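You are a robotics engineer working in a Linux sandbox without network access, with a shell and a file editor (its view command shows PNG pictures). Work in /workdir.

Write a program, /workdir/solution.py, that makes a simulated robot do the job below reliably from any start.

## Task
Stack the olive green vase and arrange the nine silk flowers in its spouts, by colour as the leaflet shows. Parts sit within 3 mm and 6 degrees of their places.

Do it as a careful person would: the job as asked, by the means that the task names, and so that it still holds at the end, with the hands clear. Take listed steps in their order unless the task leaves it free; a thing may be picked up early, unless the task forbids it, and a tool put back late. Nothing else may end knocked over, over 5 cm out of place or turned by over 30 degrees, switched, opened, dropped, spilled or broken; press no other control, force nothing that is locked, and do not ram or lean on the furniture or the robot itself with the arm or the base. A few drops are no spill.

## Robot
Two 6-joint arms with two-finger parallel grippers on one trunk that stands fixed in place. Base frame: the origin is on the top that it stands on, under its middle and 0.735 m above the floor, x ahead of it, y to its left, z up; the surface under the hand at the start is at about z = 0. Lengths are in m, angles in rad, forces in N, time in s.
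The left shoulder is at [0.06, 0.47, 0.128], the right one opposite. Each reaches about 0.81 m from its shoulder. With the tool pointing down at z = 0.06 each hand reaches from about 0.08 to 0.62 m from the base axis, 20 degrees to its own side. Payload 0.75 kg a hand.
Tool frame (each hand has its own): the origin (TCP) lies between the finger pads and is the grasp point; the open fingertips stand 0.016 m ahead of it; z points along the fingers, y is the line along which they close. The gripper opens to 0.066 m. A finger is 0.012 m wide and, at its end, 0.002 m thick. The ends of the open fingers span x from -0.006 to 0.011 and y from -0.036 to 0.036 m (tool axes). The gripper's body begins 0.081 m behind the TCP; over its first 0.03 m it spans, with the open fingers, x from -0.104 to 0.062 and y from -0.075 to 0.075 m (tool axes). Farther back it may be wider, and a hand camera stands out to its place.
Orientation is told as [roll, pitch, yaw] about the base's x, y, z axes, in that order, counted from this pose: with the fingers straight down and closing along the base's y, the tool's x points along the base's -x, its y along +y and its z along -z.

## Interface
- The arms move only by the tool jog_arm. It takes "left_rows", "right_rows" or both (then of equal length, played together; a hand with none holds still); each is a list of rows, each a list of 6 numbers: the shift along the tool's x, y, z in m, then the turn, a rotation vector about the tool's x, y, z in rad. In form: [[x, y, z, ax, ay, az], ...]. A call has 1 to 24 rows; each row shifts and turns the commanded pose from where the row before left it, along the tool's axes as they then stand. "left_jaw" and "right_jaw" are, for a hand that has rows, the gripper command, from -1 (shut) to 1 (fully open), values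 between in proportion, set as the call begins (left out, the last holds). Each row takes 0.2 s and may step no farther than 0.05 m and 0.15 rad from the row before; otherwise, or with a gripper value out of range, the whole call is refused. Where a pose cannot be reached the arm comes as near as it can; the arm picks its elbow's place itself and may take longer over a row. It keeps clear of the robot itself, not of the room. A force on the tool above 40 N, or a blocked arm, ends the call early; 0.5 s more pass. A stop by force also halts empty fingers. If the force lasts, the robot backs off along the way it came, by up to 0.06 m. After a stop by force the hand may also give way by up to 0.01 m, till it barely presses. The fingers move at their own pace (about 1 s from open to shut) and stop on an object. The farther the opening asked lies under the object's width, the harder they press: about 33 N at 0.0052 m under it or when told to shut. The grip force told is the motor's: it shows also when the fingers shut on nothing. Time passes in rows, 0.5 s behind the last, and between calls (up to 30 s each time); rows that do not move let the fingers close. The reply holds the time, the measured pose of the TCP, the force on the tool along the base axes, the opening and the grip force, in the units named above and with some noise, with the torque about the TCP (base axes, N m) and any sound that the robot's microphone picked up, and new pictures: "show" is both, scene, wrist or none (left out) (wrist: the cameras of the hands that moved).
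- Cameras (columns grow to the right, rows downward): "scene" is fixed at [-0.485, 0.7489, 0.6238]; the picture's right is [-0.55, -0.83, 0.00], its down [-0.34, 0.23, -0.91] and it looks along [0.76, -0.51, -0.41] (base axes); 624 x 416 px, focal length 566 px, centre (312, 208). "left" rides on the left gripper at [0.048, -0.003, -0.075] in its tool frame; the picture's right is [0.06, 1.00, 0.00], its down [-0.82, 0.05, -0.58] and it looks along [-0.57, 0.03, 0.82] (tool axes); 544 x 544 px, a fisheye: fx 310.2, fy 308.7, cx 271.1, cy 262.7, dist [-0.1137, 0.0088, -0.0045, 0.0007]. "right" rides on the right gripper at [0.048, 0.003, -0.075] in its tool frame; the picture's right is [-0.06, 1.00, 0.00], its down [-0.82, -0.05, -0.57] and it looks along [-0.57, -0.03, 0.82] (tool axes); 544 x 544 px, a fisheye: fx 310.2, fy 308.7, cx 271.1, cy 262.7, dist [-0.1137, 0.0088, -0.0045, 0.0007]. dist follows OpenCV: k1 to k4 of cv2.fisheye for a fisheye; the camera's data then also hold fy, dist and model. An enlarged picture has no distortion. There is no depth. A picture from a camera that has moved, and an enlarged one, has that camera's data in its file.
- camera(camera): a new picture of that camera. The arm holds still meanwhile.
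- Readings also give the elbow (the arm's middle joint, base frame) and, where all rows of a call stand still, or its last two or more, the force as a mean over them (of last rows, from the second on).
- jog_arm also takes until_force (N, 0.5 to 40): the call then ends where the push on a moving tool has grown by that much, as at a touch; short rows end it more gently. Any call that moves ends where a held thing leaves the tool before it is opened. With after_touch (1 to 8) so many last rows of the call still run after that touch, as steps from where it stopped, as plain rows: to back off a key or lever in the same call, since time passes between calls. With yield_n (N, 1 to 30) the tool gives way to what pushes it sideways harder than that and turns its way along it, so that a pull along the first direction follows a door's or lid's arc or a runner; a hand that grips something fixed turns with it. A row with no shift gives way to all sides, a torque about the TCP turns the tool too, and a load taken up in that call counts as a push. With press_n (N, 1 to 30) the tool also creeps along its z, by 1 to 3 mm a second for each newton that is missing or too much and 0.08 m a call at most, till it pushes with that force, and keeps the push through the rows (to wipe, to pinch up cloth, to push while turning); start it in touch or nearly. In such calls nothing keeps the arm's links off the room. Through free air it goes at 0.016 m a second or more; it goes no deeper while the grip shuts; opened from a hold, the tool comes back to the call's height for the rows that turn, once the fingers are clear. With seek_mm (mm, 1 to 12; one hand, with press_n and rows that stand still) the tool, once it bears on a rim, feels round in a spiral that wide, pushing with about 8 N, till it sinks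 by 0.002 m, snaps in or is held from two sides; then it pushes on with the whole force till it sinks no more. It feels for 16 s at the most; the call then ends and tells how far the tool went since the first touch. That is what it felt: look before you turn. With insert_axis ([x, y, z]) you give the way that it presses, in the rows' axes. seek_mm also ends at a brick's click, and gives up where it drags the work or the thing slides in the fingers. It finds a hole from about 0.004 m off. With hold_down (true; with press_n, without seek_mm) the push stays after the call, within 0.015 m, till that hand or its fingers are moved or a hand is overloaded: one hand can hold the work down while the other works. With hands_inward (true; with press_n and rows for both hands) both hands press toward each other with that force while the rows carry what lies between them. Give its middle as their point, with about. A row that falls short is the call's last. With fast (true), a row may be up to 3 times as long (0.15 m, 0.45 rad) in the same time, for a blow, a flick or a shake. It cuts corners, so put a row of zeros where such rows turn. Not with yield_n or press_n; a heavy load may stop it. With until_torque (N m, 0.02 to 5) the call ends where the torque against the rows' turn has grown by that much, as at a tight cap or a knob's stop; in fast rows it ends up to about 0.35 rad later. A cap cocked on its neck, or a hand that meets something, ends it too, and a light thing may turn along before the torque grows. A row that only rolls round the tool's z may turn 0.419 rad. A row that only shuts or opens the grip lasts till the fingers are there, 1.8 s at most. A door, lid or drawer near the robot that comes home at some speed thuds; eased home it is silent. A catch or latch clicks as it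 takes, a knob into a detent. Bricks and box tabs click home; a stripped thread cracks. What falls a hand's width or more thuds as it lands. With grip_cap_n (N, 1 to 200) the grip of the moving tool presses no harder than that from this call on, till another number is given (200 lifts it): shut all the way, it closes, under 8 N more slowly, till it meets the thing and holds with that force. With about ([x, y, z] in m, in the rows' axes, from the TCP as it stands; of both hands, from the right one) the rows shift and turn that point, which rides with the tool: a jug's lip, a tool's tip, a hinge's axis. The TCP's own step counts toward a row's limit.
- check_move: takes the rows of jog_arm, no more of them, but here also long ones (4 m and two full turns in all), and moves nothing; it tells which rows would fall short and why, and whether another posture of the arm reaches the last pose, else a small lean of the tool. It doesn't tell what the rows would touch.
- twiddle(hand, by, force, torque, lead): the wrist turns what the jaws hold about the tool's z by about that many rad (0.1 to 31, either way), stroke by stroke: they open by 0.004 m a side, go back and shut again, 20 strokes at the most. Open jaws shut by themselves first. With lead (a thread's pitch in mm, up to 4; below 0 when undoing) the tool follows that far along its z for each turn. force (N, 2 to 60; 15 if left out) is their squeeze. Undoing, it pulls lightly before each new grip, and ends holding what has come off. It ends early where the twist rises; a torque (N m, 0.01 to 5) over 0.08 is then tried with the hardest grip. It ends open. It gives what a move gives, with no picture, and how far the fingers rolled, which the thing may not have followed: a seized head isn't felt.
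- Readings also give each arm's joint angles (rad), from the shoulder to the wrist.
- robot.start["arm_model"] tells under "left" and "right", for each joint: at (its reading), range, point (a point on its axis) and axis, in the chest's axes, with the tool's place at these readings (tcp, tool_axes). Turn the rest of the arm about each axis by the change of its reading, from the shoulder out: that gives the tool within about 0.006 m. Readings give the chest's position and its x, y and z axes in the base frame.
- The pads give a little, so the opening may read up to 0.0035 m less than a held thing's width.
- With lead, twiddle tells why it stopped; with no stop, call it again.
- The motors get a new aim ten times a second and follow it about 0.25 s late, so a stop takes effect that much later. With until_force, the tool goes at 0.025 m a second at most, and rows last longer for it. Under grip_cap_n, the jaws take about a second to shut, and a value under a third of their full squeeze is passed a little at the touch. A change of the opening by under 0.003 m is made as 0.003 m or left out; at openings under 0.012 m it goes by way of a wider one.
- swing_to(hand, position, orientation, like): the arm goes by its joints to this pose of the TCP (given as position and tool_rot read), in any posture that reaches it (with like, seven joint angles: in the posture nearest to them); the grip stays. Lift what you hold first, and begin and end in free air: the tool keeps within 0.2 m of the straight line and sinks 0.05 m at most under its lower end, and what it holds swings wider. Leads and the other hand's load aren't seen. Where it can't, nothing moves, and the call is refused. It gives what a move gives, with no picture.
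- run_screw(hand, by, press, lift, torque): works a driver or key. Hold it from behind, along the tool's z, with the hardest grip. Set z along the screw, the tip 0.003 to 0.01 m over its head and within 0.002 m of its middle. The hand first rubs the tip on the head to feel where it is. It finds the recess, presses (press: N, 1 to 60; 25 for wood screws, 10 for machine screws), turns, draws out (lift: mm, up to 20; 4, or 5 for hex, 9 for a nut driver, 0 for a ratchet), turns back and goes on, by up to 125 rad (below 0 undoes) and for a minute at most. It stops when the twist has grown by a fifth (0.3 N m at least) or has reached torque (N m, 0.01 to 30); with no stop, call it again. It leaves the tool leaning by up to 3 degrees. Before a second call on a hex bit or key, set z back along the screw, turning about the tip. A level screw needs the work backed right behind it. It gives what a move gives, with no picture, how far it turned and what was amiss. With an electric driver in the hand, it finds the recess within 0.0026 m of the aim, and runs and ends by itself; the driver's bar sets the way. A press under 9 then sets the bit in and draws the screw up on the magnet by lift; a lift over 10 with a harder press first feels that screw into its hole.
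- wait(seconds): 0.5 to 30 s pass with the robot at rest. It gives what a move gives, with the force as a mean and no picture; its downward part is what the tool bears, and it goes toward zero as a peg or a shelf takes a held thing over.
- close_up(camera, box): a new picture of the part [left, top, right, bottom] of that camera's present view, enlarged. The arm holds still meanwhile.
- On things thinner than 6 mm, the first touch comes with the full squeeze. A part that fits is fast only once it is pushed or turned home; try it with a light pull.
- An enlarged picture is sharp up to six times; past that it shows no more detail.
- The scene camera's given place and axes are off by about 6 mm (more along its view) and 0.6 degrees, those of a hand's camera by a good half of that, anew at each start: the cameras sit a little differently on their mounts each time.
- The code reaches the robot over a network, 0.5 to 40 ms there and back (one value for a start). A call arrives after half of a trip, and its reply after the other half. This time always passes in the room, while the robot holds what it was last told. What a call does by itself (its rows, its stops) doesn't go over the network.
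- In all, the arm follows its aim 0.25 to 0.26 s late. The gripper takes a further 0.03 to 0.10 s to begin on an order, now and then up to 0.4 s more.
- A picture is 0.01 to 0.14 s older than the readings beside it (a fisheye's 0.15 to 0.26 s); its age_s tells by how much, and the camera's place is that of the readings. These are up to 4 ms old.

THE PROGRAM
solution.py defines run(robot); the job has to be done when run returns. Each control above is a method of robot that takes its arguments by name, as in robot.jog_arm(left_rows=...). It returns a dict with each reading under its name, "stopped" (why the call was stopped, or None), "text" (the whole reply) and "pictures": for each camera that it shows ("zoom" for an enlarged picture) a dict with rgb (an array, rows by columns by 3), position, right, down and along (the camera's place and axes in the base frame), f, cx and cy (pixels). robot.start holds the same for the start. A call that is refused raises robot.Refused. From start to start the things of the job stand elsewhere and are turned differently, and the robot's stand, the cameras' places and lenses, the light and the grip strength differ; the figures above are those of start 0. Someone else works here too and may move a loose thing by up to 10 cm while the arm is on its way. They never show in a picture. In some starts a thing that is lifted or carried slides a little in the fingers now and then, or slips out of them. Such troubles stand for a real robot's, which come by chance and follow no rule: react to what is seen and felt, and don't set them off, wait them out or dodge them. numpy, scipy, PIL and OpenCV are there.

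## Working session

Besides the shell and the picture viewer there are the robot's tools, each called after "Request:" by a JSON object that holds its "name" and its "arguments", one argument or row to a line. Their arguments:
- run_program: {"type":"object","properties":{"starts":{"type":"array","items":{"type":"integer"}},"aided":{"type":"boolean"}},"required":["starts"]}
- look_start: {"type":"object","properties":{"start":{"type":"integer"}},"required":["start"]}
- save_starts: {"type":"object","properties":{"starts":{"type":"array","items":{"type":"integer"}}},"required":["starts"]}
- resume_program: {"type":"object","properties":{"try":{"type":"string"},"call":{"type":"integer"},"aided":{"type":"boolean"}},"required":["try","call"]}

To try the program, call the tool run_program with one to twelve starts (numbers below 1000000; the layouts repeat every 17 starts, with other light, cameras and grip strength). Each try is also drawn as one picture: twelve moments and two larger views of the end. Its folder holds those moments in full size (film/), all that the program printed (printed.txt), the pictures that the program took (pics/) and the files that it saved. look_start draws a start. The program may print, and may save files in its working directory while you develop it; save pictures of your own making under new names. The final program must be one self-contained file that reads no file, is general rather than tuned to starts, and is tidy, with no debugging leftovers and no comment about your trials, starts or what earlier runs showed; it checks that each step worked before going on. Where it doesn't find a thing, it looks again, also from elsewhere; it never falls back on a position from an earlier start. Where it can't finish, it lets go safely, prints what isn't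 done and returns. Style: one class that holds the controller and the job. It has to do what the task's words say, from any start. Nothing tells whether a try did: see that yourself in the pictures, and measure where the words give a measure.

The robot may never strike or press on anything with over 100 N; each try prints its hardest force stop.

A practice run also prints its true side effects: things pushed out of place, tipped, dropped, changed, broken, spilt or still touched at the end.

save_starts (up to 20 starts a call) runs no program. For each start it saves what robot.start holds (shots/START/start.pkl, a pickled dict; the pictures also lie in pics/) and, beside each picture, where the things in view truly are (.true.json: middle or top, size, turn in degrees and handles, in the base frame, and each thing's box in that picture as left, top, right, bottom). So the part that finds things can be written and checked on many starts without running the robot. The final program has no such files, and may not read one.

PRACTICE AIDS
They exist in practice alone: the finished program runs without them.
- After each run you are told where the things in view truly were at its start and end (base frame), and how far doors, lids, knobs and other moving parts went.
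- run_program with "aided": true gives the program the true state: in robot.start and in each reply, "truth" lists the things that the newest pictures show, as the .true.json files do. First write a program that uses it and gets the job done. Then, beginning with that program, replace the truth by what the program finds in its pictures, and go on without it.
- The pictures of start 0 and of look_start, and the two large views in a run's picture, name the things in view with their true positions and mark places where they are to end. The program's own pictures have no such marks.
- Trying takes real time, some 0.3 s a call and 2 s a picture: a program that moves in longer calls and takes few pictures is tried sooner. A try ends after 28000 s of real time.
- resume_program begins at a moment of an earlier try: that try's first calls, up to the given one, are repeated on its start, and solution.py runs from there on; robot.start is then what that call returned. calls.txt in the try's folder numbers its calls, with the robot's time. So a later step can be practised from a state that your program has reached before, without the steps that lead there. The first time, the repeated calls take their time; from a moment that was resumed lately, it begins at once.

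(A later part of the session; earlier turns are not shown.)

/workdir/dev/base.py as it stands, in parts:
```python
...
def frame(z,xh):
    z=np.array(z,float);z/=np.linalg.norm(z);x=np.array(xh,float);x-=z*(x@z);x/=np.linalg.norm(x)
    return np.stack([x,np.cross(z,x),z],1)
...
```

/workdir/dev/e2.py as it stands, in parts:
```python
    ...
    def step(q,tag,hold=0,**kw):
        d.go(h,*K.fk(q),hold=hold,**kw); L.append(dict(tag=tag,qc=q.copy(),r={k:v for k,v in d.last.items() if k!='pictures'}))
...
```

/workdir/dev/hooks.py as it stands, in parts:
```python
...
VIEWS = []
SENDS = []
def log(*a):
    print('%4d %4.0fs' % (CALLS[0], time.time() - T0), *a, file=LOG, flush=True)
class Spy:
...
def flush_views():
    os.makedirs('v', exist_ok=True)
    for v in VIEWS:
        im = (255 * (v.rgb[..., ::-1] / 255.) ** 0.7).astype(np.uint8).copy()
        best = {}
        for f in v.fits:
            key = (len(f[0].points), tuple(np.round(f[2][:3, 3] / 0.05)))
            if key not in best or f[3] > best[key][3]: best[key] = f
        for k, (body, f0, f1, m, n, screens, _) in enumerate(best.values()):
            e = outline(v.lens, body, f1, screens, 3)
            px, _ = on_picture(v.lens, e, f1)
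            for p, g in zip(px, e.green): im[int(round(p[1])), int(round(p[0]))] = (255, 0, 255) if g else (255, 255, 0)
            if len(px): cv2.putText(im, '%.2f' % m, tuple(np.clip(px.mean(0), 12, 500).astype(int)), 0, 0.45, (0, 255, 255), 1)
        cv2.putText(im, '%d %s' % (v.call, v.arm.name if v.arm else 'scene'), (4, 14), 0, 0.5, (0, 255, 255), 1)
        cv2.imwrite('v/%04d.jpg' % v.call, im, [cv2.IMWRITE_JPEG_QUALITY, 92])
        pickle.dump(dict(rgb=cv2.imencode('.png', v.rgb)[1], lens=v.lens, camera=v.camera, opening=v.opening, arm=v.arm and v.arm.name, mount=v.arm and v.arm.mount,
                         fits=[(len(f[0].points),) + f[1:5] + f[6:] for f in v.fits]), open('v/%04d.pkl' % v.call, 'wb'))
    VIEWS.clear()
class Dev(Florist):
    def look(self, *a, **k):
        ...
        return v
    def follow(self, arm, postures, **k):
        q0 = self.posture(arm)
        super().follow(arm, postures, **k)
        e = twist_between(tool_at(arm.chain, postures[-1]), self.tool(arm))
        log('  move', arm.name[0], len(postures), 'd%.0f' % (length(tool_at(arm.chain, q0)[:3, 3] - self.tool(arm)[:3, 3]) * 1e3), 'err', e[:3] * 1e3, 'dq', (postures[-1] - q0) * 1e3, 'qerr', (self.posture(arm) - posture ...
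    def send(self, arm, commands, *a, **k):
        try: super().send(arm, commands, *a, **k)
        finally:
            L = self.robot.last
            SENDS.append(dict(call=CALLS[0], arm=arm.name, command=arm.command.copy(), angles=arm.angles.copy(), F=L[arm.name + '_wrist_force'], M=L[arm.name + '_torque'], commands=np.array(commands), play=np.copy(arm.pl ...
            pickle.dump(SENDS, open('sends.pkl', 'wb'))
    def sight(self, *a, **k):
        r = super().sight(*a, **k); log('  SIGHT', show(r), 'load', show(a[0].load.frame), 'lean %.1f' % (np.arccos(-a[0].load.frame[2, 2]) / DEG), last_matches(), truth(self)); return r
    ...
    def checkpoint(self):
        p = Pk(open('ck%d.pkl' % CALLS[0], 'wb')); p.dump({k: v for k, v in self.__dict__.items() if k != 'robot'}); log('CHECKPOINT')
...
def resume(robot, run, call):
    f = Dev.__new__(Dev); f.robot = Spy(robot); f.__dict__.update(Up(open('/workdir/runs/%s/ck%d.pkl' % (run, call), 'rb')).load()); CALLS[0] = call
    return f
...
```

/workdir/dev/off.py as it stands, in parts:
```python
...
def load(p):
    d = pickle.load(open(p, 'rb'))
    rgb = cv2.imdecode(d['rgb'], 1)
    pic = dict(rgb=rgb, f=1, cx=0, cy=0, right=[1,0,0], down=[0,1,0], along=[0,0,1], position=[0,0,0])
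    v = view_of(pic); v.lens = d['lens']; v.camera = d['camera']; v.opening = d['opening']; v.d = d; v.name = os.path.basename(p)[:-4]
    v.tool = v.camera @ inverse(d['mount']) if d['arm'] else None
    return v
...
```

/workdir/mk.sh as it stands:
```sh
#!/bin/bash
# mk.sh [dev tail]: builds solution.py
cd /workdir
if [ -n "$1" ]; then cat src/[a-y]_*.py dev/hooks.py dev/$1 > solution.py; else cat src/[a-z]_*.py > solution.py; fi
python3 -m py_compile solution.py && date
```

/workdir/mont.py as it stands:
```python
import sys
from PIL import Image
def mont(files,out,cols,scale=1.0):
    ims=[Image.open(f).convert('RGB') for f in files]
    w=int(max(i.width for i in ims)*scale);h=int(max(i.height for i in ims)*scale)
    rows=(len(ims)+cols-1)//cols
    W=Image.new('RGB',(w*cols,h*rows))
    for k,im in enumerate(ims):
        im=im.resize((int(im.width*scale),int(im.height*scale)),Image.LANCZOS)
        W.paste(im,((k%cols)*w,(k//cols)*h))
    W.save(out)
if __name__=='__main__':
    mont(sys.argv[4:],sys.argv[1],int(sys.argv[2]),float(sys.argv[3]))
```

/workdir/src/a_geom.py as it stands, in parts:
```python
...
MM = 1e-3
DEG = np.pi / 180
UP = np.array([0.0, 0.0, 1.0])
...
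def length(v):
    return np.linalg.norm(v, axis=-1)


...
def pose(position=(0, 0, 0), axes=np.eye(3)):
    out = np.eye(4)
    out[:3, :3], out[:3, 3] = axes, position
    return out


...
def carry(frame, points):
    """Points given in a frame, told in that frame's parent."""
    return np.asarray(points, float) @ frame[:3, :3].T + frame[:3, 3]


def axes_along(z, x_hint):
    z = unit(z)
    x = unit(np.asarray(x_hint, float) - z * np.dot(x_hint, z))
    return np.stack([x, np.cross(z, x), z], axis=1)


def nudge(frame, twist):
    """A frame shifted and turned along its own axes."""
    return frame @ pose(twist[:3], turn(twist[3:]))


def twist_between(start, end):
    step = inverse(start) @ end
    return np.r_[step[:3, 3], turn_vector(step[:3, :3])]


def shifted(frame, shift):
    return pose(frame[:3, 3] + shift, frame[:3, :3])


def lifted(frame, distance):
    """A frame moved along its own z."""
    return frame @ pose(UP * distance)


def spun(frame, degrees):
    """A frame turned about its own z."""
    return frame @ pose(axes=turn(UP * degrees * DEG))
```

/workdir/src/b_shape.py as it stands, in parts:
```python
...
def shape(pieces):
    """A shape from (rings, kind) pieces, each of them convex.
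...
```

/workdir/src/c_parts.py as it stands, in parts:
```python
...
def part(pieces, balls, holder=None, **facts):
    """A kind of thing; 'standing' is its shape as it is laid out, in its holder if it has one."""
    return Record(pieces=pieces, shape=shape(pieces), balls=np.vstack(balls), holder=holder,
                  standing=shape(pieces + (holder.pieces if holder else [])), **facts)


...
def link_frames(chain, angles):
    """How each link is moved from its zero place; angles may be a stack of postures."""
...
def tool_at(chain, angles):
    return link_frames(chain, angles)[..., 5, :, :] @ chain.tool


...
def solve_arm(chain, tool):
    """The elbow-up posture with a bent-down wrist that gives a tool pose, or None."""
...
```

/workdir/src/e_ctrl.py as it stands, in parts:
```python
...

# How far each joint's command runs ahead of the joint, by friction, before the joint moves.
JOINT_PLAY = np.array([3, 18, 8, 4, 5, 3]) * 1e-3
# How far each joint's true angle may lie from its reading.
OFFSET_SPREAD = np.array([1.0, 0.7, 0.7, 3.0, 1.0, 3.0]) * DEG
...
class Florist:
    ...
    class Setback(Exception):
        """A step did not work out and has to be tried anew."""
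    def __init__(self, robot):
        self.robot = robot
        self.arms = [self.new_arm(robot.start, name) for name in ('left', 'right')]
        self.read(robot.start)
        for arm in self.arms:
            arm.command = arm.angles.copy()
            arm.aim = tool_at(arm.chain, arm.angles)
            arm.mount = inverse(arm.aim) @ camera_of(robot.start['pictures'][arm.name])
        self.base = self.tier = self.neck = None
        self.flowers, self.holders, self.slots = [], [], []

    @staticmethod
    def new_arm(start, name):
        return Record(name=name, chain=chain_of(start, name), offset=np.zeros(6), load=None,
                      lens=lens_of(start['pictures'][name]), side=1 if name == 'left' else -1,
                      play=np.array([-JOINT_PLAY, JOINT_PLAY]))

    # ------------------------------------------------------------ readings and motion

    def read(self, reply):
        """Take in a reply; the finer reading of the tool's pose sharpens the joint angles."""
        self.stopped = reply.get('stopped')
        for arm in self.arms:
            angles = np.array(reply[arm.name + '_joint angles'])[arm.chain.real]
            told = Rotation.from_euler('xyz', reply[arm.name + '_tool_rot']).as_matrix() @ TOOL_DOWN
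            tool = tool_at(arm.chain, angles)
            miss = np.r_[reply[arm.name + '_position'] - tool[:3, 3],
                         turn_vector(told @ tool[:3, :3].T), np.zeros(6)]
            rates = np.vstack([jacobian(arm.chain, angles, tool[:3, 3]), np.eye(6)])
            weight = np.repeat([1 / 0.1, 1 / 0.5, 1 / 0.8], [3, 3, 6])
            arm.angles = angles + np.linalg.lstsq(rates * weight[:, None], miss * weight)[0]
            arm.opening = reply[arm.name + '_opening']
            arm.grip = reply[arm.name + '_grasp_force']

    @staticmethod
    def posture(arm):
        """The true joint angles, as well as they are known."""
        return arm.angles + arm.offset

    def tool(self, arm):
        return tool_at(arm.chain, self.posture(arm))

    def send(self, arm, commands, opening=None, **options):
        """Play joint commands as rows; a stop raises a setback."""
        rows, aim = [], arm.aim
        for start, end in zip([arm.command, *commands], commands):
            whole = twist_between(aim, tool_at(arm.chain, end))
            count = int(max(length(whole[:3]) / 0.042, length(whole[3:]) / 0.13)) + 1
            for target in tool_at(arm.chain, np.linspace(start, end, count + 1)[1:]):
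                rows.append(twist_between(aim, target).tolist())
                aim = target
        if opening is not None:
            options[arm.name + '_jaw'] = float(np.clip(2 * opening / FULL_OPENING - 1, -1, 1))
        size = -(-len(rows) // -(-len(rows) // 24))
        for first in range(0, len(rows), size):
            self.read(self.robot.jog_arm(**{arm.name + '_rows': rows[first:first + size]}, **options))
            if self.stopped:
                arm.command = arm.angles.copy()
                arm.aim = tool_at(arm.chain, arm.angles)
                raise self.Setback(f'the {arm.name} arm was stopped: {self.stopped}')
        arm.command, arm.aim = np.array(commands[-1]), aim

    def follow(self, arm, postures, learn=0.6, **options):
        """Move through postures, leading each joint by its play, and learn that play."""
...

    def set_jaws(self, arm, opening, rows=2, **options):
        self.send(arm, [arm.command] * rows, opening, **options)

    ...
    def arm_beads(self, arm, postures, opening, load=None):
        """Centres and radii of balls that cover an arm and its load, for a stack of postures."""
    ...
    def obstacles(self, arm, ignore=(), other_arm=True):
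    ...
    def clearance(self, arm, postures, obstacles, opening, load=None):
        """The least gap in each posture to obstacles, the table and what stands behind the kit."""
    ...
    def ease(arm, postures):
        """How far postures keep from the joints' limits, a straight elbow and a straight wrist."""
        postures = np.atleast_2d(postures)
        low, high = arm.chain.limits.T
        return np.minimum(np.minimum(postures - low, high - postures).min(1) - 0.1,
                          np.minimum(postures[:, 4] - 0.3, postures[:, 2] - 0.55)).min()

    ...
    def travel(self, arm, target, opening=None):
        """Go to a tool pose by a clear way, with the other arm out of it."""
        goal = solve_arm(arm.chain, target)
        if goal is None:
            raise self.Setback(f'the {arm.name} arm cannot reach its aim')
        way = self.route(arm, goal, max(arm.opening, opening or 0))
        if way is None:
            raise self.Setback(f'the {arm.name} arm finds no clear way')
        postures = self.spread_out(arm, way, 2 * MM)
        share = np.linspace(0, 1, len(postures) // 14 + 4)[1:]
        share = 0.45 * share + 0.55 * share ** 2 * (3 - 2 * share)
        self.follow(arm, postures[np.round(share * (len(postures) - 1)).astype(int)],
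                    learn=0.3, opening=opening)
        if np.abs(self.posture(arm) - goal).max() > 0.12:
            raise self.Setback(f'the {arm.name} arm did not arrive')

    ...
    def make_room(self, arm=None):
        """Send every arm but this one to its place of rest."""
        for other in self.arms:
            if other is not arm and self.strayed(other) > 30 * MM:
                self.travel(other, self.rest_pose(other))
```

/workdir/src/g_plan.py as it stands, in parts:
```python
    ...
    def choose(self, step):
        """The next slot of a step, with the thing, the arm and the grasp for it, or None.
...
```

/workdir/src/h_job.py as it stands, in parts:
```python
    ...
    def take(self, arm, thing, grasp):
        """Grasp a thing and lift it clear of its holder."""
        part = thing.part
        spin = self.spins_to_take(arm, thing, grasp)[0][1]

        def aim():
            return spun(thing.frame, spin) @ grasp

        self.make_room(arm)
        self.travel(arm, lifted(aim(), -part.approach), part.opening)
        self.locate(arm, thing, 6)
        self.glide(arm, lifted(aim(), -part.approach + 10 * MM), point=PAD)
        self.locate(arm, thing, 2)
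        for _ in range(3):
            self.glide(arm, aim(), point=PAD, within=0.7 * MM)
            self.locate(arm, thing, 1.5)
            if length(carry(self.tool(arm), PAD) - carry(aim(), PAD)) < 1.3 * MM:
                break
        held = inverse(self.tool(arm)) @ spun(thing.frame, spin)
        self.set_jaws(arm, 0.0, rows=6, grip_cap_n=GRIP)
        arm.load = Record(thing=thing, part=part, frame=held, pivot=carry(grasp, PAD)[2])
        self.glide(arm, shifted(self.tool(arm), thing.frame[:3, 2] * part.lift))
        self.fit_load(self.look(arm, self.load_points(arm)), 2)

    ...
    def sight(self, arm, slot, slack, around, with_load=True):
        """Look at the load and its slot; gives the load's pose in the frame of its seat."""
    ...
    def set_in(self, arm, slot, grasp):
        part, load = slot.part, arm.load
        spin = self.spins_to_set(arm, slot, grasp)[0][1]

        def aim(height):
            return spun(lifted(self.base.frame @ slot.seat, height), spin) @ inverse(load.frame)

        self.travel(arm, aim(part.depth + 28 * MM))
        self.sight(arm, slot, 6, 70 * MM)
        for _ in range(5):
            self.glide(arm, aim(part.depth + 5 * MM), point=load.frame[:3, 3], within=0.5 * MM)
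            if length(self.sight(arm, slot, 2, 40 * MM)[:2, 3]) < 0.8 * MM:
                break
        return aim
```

```bash
cd /workdir
python3 - <<'E'
import re
p='/workdir/src/e_ctrl.py'; s=open(p).read()
s=s.replace('''# How far each joint's command runs ahead of the joint, by friction, before the joint moves.
JOINT_PLAY = np.array([3, 18, 8, 4, 5, 3]) * 1e-3
''','')
s=s.replace('''                      play=np.array([-JOINT_PLAY, JOINT_PLAY]))''','''                      heading=np.zeros(6), bias=np.zeros(6))''')
s=s.replace('''                arm.command = arm.angles.copy()
                arm.aim = tool_at(arm.chain, arm.angles)
                raise''','''                arm.command, arm.heading = arm.angles.copy(), np.zeros(6)
                arm.aim = tool_at(arm.chain, arm.angles)
                raise''')
a=s.index('    def follow('); b=s.index('    def set_jaws(')
s=s[:a]+'''    @staticmethod
    def lead(arm, angles, heading):
        """How far the commands must run ahead of joints that turn this way.

        It makes up for friction and sag, which at the shoulder grow with the arm's lever.
        """
        links = link_frames(arm.chain, angles)
        middle = (carry(links[1], arm.chain.points[2]) + carry(links[2], arm.chain.points[4])
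                  + (links[5] @ arm.chain.tool)[:3, 3]) / 3
        lever = length((middle - arm.chain.points[1])[:2])
        friction = np.array([2.2, 6.5 + 28 * lever, 6, 1.8, 3, 1.8])
        return (friction * heading + np.array([0, 9.6 - 46 * lever, -2, 0, 0, 0])) * 1e-3 + arm.bias

    def follow(self, arm, postures, learn=0.6, **options):
        """Move through postures, and learn from the miss at the end what the lead lacks."""
        path = np.vstack([arm.angles, np.array(postures) - arm.offset])
        mark, commands = path[0], []
        for here, there in zip(path, path[1:]):
            moved = np.abs(there - mark) > 1e-3
            ahead = np.where(moved, there, path[-1]) - mark
            heading = np.where(np.abs(ahead) > 1e-3, np.sign(ahead), arm.heading)
            if not commands and (heading != arm.heading)[:3].any():
                commands.append(here + self.lead(arm, here, heading))
            mark, arm.heading = np.where(moved, there, mark), heading
            commands.append(there + self.lead(arm, there, heading))
        self.send(arm, commands + commands[-1:], **options)
        arm.bias += learn * np.clip(path[-1] - arm.angles, -0.02, 0.02)

    def glide(self, arm, target, step=12 * MM, point=(0, 0, 0), within=None, **options):
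        """Move the tool along a straight line, steering back to it after each step.

        With within, go on till a point of the tool is that near its aim.
        """
        start = self.tool(arm)
        whole = twist_between(start, target)
        count = int(max(length(whole[:3]) / step, length(whole[3:]) / (6 * step))) + 1
        for k in range(1, count + (4 if within else 1)):
            goal = solve_arm(arm.chain, nudge(start, whole * min(k / count, 1)))
            if goal is None or np.abs(goal - self.posture(arm)).max() > 0.5:
                raise self.Setback(f'the {arm.name} arm cannot reach its aim')
            self.follow(arm, [goal], **options)
            if k >= count and within and length(carry(self.tool(arm), point) - carry(target, point)) < within:
                break

'''+s[b:]
s=s.replace('''        self.follow(arm, postures[np.round(share * (len(postures) - 1)).astype(int)],
                    learn=0.3, opening=opening)''','''        arm.bias *= 0.5
        self.follow(arm, postures[np.round(share * (len(postures) - 1)).astype(int)], opening=opening)''')
open(p,'w').write(s)
p='/workdir/dev/hooks.py'; s=open(p).read()
s=s.replace("play=np.copy(arm.play), ","bias=np.copy(arm.bias), ")
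s=s.replace("            pickle.dump(SENDS, open('sends.pkl', 'wb'))\n","")
s=s.replace("    VIEWS.clear()\n","    VIEWS.clear(); pickle.dump(SENDS, open('sends.pkl', 'wb'))\n")
s=s.replace("'err', e[:3] * 1e3, 'dq', (postures[-1] - q0) * 1e3, 'qerr', (self.posture(arm) - postures[-1]) * 1e3, 'F', self.robot.last[arm.name + '_wrist_force'], 'o%.1f' % (arm.opening * 1e3))","'err', e[:3] * 1e3, 'dq', np.round((postures[-1] - q0) * 1e3).astype(int), 'qerr', np.round((self.posture(arm) - postures[-1]) * 1e3).astype(int), 'o%.1f' % (arm.opening * 1e3))")
open(p,'w').write(s)
E
cat > dev/t3.py <<'E'
def run(robot):
    f = Dev(Spy(robot))
    rng = np.random.default_rng(int(robot.start['left_position'][0] * 1e4))
    D = []
    follow = f.follow
    def spy(arm, postures, **k):
        follow(arm, postures, **k)
        D.append((tag, twist_between(tool_at(arm.chain, postures[-1]), f.tool(arm)), carry(f.tool(arm), tip) - carry(tool_at(arm.chain, postures[-1]), tip), f.posture(arm)))
    f.follow = spy; tip = np.array([0.05, 0, 0.04]); tag = 'room'
    for arm in f.arms:
        tag = 'room'; f.make_room(arm)
        n = 0
        while n < 5:
            lean = rng.uniform(30, 90) * DEG; az = rng.uniform(-180, 180) * DEG
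            z = [np.sin(lean) * np.cos(az), np.sin(lean) * np.sin(az), -np.cos(lean)]
            T = spun(pose([rng.uniform(0.15, 0.42), arm.side * rng.uniform(-0.08, 0.32), rng.uniform(0.3, 0.33)], axes_along(z, -UP)), rng.uniform(-30, 30))
            Q = solve_arm(arm.chain, T)
            if Q is None or f.ease(arm, Q) < 0.15: continue
            if f.clearance(arm, [Q], f.obstacles(arm), 0.066)[0] < 0.05: continue
            if (lambda c, r: (c[0, :-6, 2] - r[:-6]).min())(*f.arm_beads(arm, [Q], 0.066)) < 0.21: continue
            tag = 'travel'
            try: f.travel(arm, T)
            except f.Setback as e: log(e); continue
            n += 1
            log('POSTURE', Q / DEG)
            tag = 'approach'; f.glide(arm, lifted(T, 40 * MM))
            for k in range(4): tag = 'trim%d' % k; f.glide(arm, lifted(T, 40 * MM))
            tag = 'lift'; f.glide(arm, shifted(lifted(T, 40 * MM), UP * 40 * MM), step=9 * MM)
            tag = 'down'; f.glide(arm, lifted(T, 40 * MM), step=9 * MM)
    pickle.dump(D, open('D.pkl', 'wb'))
E
./mk.sh t3.py
```

```text
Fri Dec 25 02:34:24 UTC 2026
```

Request:
{"name": "run_program", "arguments": {
  "starts": [6]
}}

```text
start 6: the program ran to its end; ended at 251 s after 198 calls; force stops 0; side effects: none; picture: runs/017_start6/film.png
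truly, at the start (base frame, m): vase tier middle [0.186, 0.137, 0.057], turned -78.0 degrees; vase neck middle [0.254, -0.206, 0.047], turned -78.0 degrees; silk marigold middle [0.344, 0.309, 0.067], turned -78.0 degrees; silk marigold middle [0.362, -0.229, 0.067], turned -78.0 degrees; silk marigold middle [0.292, -0.336, 0.067], turned -78.0 degrees; silk marigold middle [0.281, 0.198, 0.067], turned -78.0 degrees; silk daisy middle [0.458, -0.301, 0.067], turned -78.0 degrees; silk daisy middle [0.158, 0.269, 0.067], turned -78.0 degrees; silk daisy middle [0.251, 0.289, 0.067], turned -78.0 degrees; silk daisy middle [0.458, -0.205, 0.067], turned -78.0 degrees; silk marigold middle [0.373, 0.218, 0.067], turned -78.0 degrees; spouted vase middle [0.252, -0.028, 0.059], turned -78.0 degrees; flower kit board middle [0.335, -0.01, 0.02], turned -78.0 degrees; leaflet middle [0.558, 0.421, 0.133], turned -82.0 degrees
truly, at the end (base frame, m): vase tier middle [0.186, 0.137, 0.057], turned -78.0 degrees; vase neck middle [0.254, -0.206, 0.047], turned -78.0 degrees; silk marigold middle [0.344, 0.309, 0.067], turned -78.0 degrees; silk marigold middle [0.362, -0.229, 0.067], turned -78.0 degrees; silk marigold middle [0.292, -0.336, 0.067], turned -78.0 degrees; silk marigold middle [0.281, 0.198, 0.067], turned -78.0 degrees; silk daisy middle [0.458, -0.301, 0.067], turned -78.0 degrees; silk daisy middle [0.158, 0.269, 0.067], turned -78.0 degrees; silk daisy middle [0.251, 0.289, 0.067], turned -78.0 degrees; silk daisy middle [0.458, -0.205, 0.067], turned -78.0 degrees; silk marigold middle [0.373, 0.218, 0.067], turned -78.0 degrees; spouted vase middle [0.252, -0.028, 0.059], turned -78.0 degrees; flower kit board middle [0.335, -0.01, 0.02], turned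 -78.0 degrees; leaflet middle [0.558, 0.421, 0.133], turned -82.0 degrees
```

```bash
cd /workdir && cat > /tmp/q.py <<'E'
import pickle,numpy as np,sys,glob
np.set_printoptions(precision=1, suppress=True, linewidth=200)
D=pickle.load(open(sorted(glob.glob('runs/*/D.pkl'))[-1],'rb'))
line=''
for t,tw,e,q in D:
    if t=='room': continue
    if t=='travel': print(line); line='elbow %3.0f wr %3.0f '%(q[2]*57.3,q[4]*57.3); last=None
    line+=(' |' if t[:4]!=last else '')+' %.1f'%(np.linalg.norm(e)*1e3); last=t[:4]
print(line)
for tag in ('travel','approach','trim0','trim1','trim2','trim3','lift','down'):
    e=np.array([np.linalg.norm(d[2]) for d in D if d[0]==tag])*1e3; print(tag,'rms %.2f max %.1f'%(np.sqrt((e**2).mean()),e.max()),end='; ')
E
python3 /tmp/q.py
```

```text
elbow 110 wr  52  | 1.5 | 0.9 0.7 0.5 1.8 | 0.4 1.2 1.8 1.1 | 1.0 1.4 1.0 2.6 2.1 | 1.4 0.9 1.1 2.5 0.8
elbow  77 wr 103  | 2.5 | 3.0 1.4 1.6 1.5 | 0.9 0.9 1.2 1.3 | 1.8 2.1 0.7 0.8 0.5 | 1.5 0.6 0.8 1.1 1.0
elbow  83 wr  87  | 2.8 | 2.8 0.9 1.8 1.3 | 1.2 0.7 0.3 0.5 | 1.7 1.4 1.1 0.6 0.8 | 0.7 0.8 0.8 0.9 1.3
elbow  86 wr  63  | 3.1 | 1.9 1.6 1.5 1.7 | 2.1 1.1 0.5 0.9 | 1.4 0.9 1.4 1.1 1.6 | 2.1 2.5 0.7 1.2 0.7
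elbow  83 wr 105  | 2.3 | 2.6 1.0 1.1 1.2 | 1.9 0.2 0.3 0.4 | 2.1 0.5 0.6 0.7 1.4 | 1.7 1.5 0.4 1.3 1.5
elbow 116 wr  54  | 3.4 | 1.4 1.2 0.6 0.8 | 1.5 1.1 1.1 0.7 | 1.8 0.8 2.0 1.8 2.1 | 0.4 1.0 1.5 0.7 1.8
elbow 110 wr  52  | 3.7 | 0.6 1.7 0.7 1.4 | 2.8 1.5 1.5 0.6 | 1.1 1.4 0.7 0.7 0.8 | 3.1 1.6 1.5 2.0 0.8
elbow  62 wr  74  | 1.9 | 2.0 2.0 0.9 1.7 | 1.8 1.3 0.6 4.6 | 2.3 1.9 0.5 1.1 | 1.7 1.6 0.6 1.1 1.1
elbow  93 wr  30  | 1.5 | 2.4 0.8 1.8 1.2 | 1.6 1.3 2.7 2.7 | 0.9 2.2 1.4 1.9 1.5 | 2.5 1.3 1.2 0.9 0.2
elbow  93 wr  93  | 6.5 | 0.8 1.5 1.0 1.4 | 1.9 0.5 0.4 1.1 | 1.5 1.6 1.5 2.6 2.1 | 1.1 2.2 1.9 1.4 0.7
travel rms 3.23 max 6.5; approach rms 1.54 max 3.0; trim0 rms 1.74 max 2.8; trim1 rms 1.05 max 1.5; trim2 rms 1.28 max 2.7; trim3 rms 1.86 max 4.6; lift rms 1.49 max 2.6; down rms 1.41 max 3.1; 
```

```bash
cd /workdir && python3 - <<'E'
p='/workdir/src/h_job.py'; s=open(p).read()
s=s.replace("within=0.7 * MM)","within=1.3 * MM)").replace("< 1.3 * MM:","< 1.8 * MM:")
s=s.replace("self.glide(arm, shifted(self.tool(arm), thing.frame[:3, 2] * part.lift))","self.glide(arm, shifted(self.tool(arm), thing.frame[:3, 2] * part.lift), 8 * MM, within=3 * MM)")
s=s.replace("within=0.5 * MM)","within=0.9 * MM)").replace("< 0.8 * MM:","< 1.2 * MM:")
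open(p,'w').write(s)
E
cat > dev/t4.py <<'E'
def run(robot):
    f = resume(robot, '010_start3', 54)
    for a in f.arms: a.heading, a.bias = np.zeros(6), np.zeros(6)
    try:
        slot, thing, arm, grasp = f.choose(2)
        log('CHOSE', arm.name)
        f.take(arm, thing, grasp)
        f.checkpoint()
        aim = f.set_in(arm, slot, grasp)
        f.checkpoint()
        for h in (16, 13, 10, 7, 4, 1, -2):
            f.glide(arm, aim(h * MM))
            f.sight(arm, slot, 1.5, 70 * MM)
    finally:
        flush_views()
E
./mk.sh t4.py
```

```text
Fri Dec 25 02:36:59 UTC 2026
```

Request:
{"name": "resume_program", "arguments": {
  "try": "010_start3",
  "call": 54,
  "aided": true
}}

```text
start 3: the program ran to its end; ended at 151 s after 40 calls; force stops 0; side effects: fv tier is still touched; picture: runs/018_start3/film.png
truly, at the start (base frame, m): vase tier middle [0.186, 0.137, 0.057], turned -78.0 degrees; vase neck middle [0.254, -0.206, 0.047], turned -78.0 degrees; silk marigold middle [0.344, 0.309, 0.067], turned -78.0 degrees; silk marigold middle [0.362, -0.229, 0.067], turned -78.0 degrees; silk marigold middle [0.292, -0.336, 0.067], turned -78.0 degrees; silk marigold middle [0.281, 0.198, 0.067], turned -78.0 degrees; silk daisy middle [0.458, -0.301, 0.067], turned -78.0 degrees; silk daisy middle [0.158, 0.269, 0.067], turned -78.0 degrees; silk daisy middle [0.251, 0.289, 0.067], turned -78.0 degrees; silk daisy middle [0.458, -0.205, 0.067], turned -78.0 degrees; silk marigold middle [0.373, 0.218, 0.067], turned -78.0 degrees; spouted vase middle [0.252, -0.028, 0.059], turned -78.0 degrees; flower kit board middle [0.335, -0.01, 0.02], turned -78.0 degrees; leaflet middle [0.566, 0.431, 0.133], turned -84.0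 degrees
truly, at the end (base frame, m): vase tier middle [0.251, -0.028, 0.116], turned -78.0 degrees; vase neck middle [0.254, -0.206, 0.047], turned -78.0 degrees; silk marigold middle [0.344, 0.309, 0.067], turned -78.0 degrees; silk marigold middle [0.362, -0.229, 0.067], turned -78.0 degrees; silk marigold middle [0.292, -0.336, 0.067], turned -78.0 degrees; silk marigold middle [0.281, 0.198, 0.067], turned -78.0 degrees; silk daisy middle [0.458, -0.301, 0.067], turned -78.0 degrees; silk daisy middle [0.158, 0.269, 0.067], turned -78.0 degrees; silk daisy middle [0.251, 0.289, 0.067], turned -78.0 degrees; silk daisy middle [0.458, -0.205, 0.067], turned -78.0 degrees; silk marigold middle [0.373, 0.218, 0.067], turned -78.0 degrees; spouted vase middle [0.252, -0.028, 0.059], turned -78.0 degrees; flower kit board middle [0.335, -0.01, 0.02], turned -78.0 degrees; colour fan deck middle [0.25, -0.625, 0.009], turned -4.0 degrees
```

```bash
cd /workdir && R=$(ls -d runs/* | tail -1); echo $R; cut -c1-260 $R/log.txt; ls $R/v | grep jpg | tr '\n' ' '
```

```text
runs/018_start3
  54   48s CHOSE left
  55   50s   move l 14 d201 err [ 0.8  0.9 -0.8] dq [ 308  454   80  -29 -522  143] qerr [  6  -4   1 -17   2  14] o42.0
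  56   51s   LOCATE [176.3 138.2   9.1] yaw 12.0 tilt 0.7 0.81/364 0.49/371
  57   51s   move l 1 d10 err [ 0.   0.5 -1.1] dq [ -5  21  15  20 -23 -24] qerr [ 1 -4  1 -5 -2  3] o42.0
  58   52s   LOCATE [176.4 137.9   9.2] yaw 12.0 tilt 0.5 0.79/446
  59   53s   move l 1 d13 err [-0.9  1.   1.4] dq [  1  20  18   1 -38  -1] qerr [-3  7 -3  1 -2 -6] o42.0
  60   53s   move l 1 d11 err [0.5 0.4 1.1] dq [  4  15  20   0 -36   5] qerr [-1  2  2 -1 -2 -3] o42.0
  61   54s   move l 1 d10 err [ 0.1 -0.3 -0.1] dq [  2  21  13   3 -36   2] qerr [-1  0  0  4  1 -1] o42.0
  62   54s   move l 1 d11 err [-0.9 -0.4 -0.7] dq [  2  25  13  -2 -39   0] qerr [ 1 -1 -2  2  1 -1] o42.0
  63   55s   LOCATE [176.2 138.1   8. ] yaw 12.2 tilt 0.5 0.80/336
  64   55s   move l 1 d2 err [-0.8 -0.3 -0.5] dq [-3  2  6  3 -5 -1] qerr [ 3  2 -5 -4  5  7] o42.0
  65   56s   LOCATE [176.  138.3   8.3] yaw 12.2 tilt 0.6 0.78/337
  67   59s   move l 1 d2 err [2.3 0.2 5.2] dq [  0 -12 -13  -1  26   1] qerr [-1 10  8  0 -8  4] o31.5
  68   59s   move l 1 d12 err [0.9 0.4 1.4] dq [  1 -22 -21   0  34  -3] qerr [-1  2  3 -1 -2 -3] o31.5
  69   60s   move l 1 d8 err [1.9 0.2 0.9] dq [  1 -13 -18   1  28   4] qerr [-1 -1  5  0  0 -3] o31.5
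  70   61s   move l 1 d8 err [-0.5 -0.9  0.8] dq [  1  -9 -20  -1  26   4] qerr [ 4  5 -4 -2  3  7] o31.5
  71   62s   LOAD pad [ 0.3  0.2 -0.7] lean 9.4 side 0.2 0.72/359
  71   62s CHECKPOINT
  73   66s   move l 24 d190 err [ 1.2 -0.1 -0.1] dq [   -8   546 -1030    -8   476    -1] qerr [ 1 -6 10 -4 -4 -2] o31.5
  74   67s   LOAD pad [ 0.4  0.3 -0.7] lean 9.7 side 0.2 0.92/181
  74   67s   SIGHT [ 1.6  1.2 42. ] yaw -90.4 tilt 0.8 load [14.4  0.1 69.4] yaw -179.4 tilt 170.3 lean 9.7 0.94/137 0.92/181  tier [253, -26, 159] y-78 t1 |  vase [252, -28, 59] y-78 t0
  75   68s   move l 1 d10 err [-0.5  0.4 -1.8] dq [ -1  -5  47   5 -47   2] qerr [  1   6 -16  -3  16   1] o31.5
  76   69s   move l 1 d16 err [-0.7 -0.1  2.7] dq [ -1  -8  60   9 -61   1] qerr [ 2  9 -7 -3  2 -2] o31.5
  77   69s   move l 1 d3 err [ 1.5 -0.8  4.8] dq [-2 -9  7  3 -2  2] qerr [  0   0  16   3 -13  -1] o31.5
  78   70s   move l 1 d6 err [-0.1  0.4 -1.3] dq [  0   0 -16  -3  13   1] qerr [-2 -1 -3  3  3  1] o31.5
  79   71s   move l 1 d1 err [-0.6  0.3 -1.5] dq [ 2  1  3 -3 -3 -1] qerr [ 0 -1 -3 -2  1  0] o31.5
  80   72s   LOAD pad [ 0.4  0.2 -0.6] lean 9.6 side 0.2 0.79/300
  80   72s   SIGHT [ 0.2 -0.9 20.6] yaw -89.8 tilt 0.4 load [14.4  0.  69.6] yaw -179.5 tilt 170.4 lean 9.6 0.90/250 0.79/300  tier [252, -28, 137] y-78 t1 |  vase [252, -28, 59] y-78 t0
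  80   72s CHECKPOINT
  81   73s   move l 1 d2 err [-1.1 -0.  -2.3] dq [ 1  4  9 -1 -6 -3] qerr [ 2 -3 -2 -3 -2  1] o31.5
  82   74s   LOAD pad [ 0.4  0.4 -0.7] lean 9.8 side 0.2 0.94/181
  82   74s   SIGHT [ 0.6 -1.1 19. ] yaw -90.1 tilt 0.3 load [14.6  0.2 69.4] yaw -179.5 tilt 170.2 lean 9.8 0.88/153 0.94/181  tier [252, -28, 135] y-78 t1 |  vase [252, -28, 59] y-78 t0
  83   75s   move l 1 d5 err [-0.1  0.7 -1.6] dq [ -1  -1  21   5 -17  -1] qerr [-1  2 -8 -1 10 -2] o31.5
  84   76s   LOAD pad [ 0.4  0.4 -0.7] lean 9.9 side 0.2 0.91/182
  84   76s   SIGHT [ 1.   0.6 14.8] yaw -90.1 tilt 0.3 load [14.7  0.3 69.3] yaw -179.5 tilt 170.1 lean 9.9 0.90/153 0.91/182  tier [253, -27, 131] y-78 t1 |  vase [252, -28, 59] y-78 t0
  85   76s   move l 1 d6 err [-0.1  0.9  1.5] dq [  1  -3  21   2 -24   3] qerr [-2  3 -1  1 -1  0] o31.5
  86   77s   LOAD pad [ 0.5  0.5 -0.8] lean 9.9 side 0.1 0.92/182
  86   77s   SIGHT [ 0.6 -0.3  8.7] yaw -89.8 tilt 0.1 load [14.8  0.3 69.3] yaw -179.5 tilt 170.1 lean 9.9 0.86/158 0.92/182  tier [253, -27, 125] y-78 t1 |  vase [252, -28, 59] y-78 t0
  87   78s   move l 1 d4 err [0.5 0.1 2.3] dq [  1  -3  11   0 -10  -2] qerr [-1  2  4  2 -4 -1] o31.5
  88   79s   LOAD pad [ 0.5  0.5 -0.8] lean 9.8 side 0.2 0.91/181
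  88   79s   SIGHT [0.1 0.2 4.4] yaw -90.1 tilt 0.1 load [14.7  0.3 69.3] yaw -179.5 tilt 170.2 lean 9.8 0.93/164 0.91/181  tier [252, -27, 121] y-78 t1 |  vase [252, -28, 59] y-78 t0
  89   80s   move l 1 d0 err [ 0.2 -0.  -0.6] dq [ 2  2 -2 -3  1  3] qerr [-1 -2  1  2  0 -4] o31.5
  90   81s   LOAD pad [ 0.5  0.5 -0.8] lean 9.8 side 0.2 0.91/181
  90   81s   SIGHT [-0.   0.1  4.6] yaw -90.2 tilt 0.1 load [14.7  0.3 69.2] yaw -179.5 tilt 170.2 lean 9.8 0.90/163 0.91/181  tier [252, -27, 121] y-78 t1 |  vase [252, -28, 59] y-78 t0
  91   82s   move l 1 d5 err [ 0.5 -0.6  0.8] dq [ 1  4  5 -2 -7  4] qerr [ 1 -3  9  0 -8  2] o31.5
  92   83s   LOAD pad [ 0.6  0.5 -0.9] lean 9.9 side 0.2 0.92/181
  92   83s   SIGHT [-0.5  0.5  0.4] yaw -89.9 tilt 0.0 load [14.9  0.3 69.2] yaw -179.5 tilt 170.1 lean 9.9 0.83/165 0.92/181  tier [251, -27, 116] y-78 t1 |  vase [252, -28, 59] y-78 t0
  93   84s   move l 1 d1 err [-0.2 -0.5 -2. ] dq [-1  4  2  0 -5 -4] qerr [ 1 -3 -1 -1  2  1] o31.5
  94   85s   LOAD pad [ 0.6  0.5 -0.9] lean 9.9 side 0.2 0.91/181
  94   85s   SIGHT [-0.3 -0.   0. ] yaw -90.1 tilt 0.1 load [15.   0.3 69.2] yaw -179.5 tilt 170.1 lean 9.9 0.90/167 0.91/181  tier [251, -28, 116] y-78 t1 |  vase [252, -28, 59] y-78 t0
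0056.jpg 0058.jpg 0063.jpg 0065.jpg 0071.jpg 0074.jpg 0080.jpg 0082.jpg 0084.jpg 0086.jpg 0088.jpg 0090.jpg 0092.jpg 0094.jpg 
```

```bash
cd /workdir && python3 mont.py /tmp/m.png 3 0.75 runs/018_start3/v/{0063,0074,0080,0084,0088,0094}.jpg; ls runs/018_start3 runs/018_start3/film
```

```text
runs/018_start3:
calls.txt
ck71.pkl
ck80.pkl
film
film.png
log.txt
pics
printed.txt
sends.pkl
solution.py
v

runs/018_start3/film:
00_0s.png
01_12s.png
02_28s.png
03_36s.png
04_51s.png
05_70s.png
06_85s.png
07_103s.png
08_117s.png
09_124s.png
10_138s.png
11_151s.png
```

View /tmp/m.png

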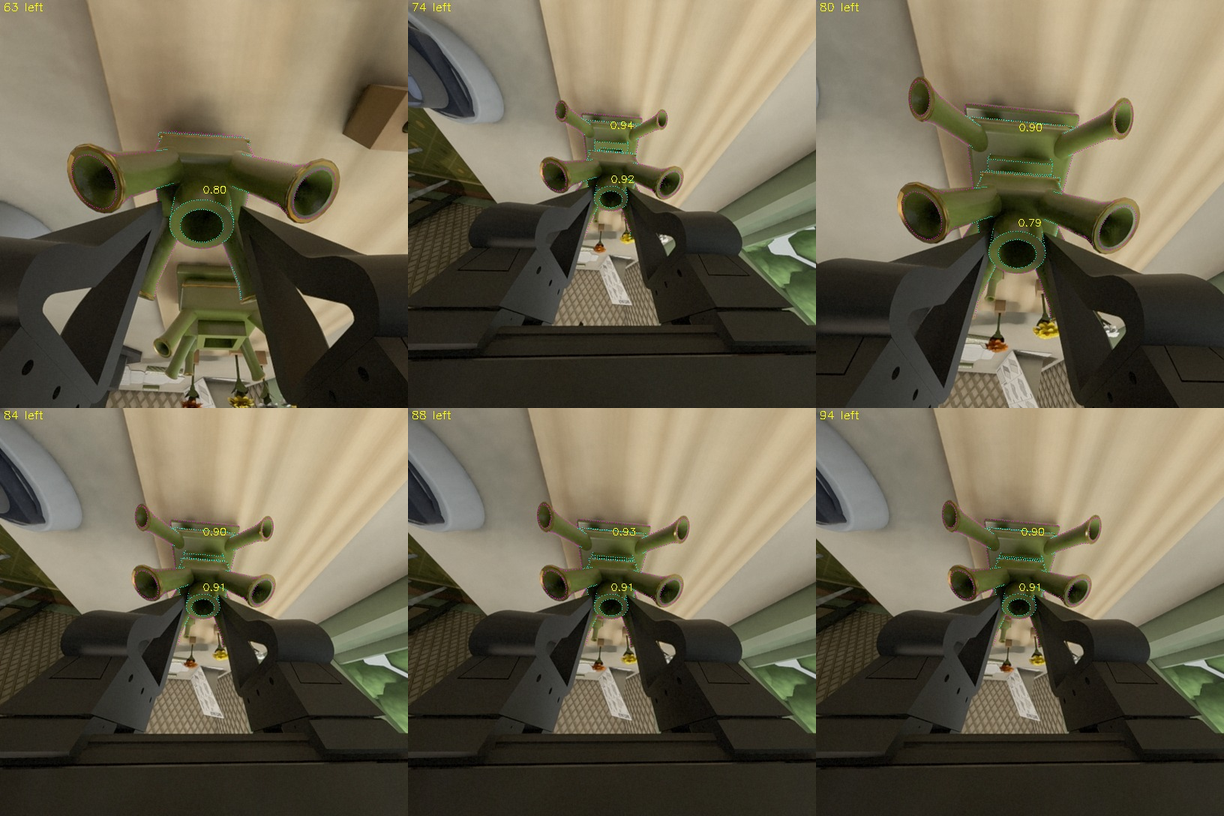

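```bash
cd /workdir && python3 -c "
import cv2; im=cv2.imread('runs/018_start3/film.png'); print(im.shape); h=im.shape[0]; cv2.imwrite('/tmp/m.png', im[int(h*0.55):])"; python3 -c "
import json,glob; d=json.load(open(sorted(glob.glob('/workdir/shots/*/pics/*scene.true.json'))[0])); d=d['things'] if isinstance(d,dict) else d
for t in d:
    if 'vase' in t['name'] or 'board' in t['name'] or 'daisy' in t['name']: print(t)
"
```

```text
(1000, 1280, 3)
{'name': 'vase tier', 'centre': [0.186, 0.137, 0.057], 'size': [0.081, 0.081, 0.095], 'yaw': -78.0, 'tilt': 0, 'foot_top_z': [0.01, 0.105], 'box': [356, 258, 415, 319]}
{'name': 'vase neck', 'centre': [0.254, -0.206, 0.047], 'size': [0.033, 0.033, 0.074], 'yaw': -78.0, 'tilt': 0, 'foot_top_z': [0.01, 0.084], 'box': [473, 219, 488, 248]}
{'name': 'silk daisy', 'centre': [0.458, -0.301, 0.067], 'size': [0.044, 0.043, 0.114], 'yaw': -78.0, 'tilt': 0, 'foot_top_z': [0.01, 0.124], 'box': [437, 169, 457, 201]}
{'name': 'silk daisy', 'centre': [0.158, 0.269, 0.067], 'size': [0.044, 0.043, 0.114], 'yaw': -78.0, 'tilt': 0, 'foot_top_z': [0.01, 0.124], 'box': [321, 284, 351, 332]}
{'name': 'silk daisy', 'centre': [0.251, 0.289, 0.067], 'size': [0.044, 0.043, 0.114], 'yaw': -78.0, 'tilt': 0, 'foot_top_z': [0.01, 0.124], 'box': [281, 264, 309, 309]}
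{'name': 'silk daisy', 'centre': [0.458, -0.205, 0.067], 'size': [0.044, 0.043, 0.114], 'yaw': -78.0, 'tilt': 1, 'foot_top_z': [0.009, 0.125], 'box': [410, 176, 431, 209]}
{'name': 'spouted vase', 'centre': [0.252, -0.028, 0.059], 'size': [0.129, 0.129, 0.099], 'yaw': -78.0, 'tilt': 0, 'foot_top_z': [0.01, 0.109], 'box': [383, 216, 469, 292]}
{'name': 'flower kit board', 'centre': [0.335, -0.01, 0.02], 'size': [0.72, 0.35, 0.04], 'yaw': -78.0, 'tilt': 0, 'foot_top_z': [0.0, 0.04], 'box': [209, 194, 538, 380]}
```

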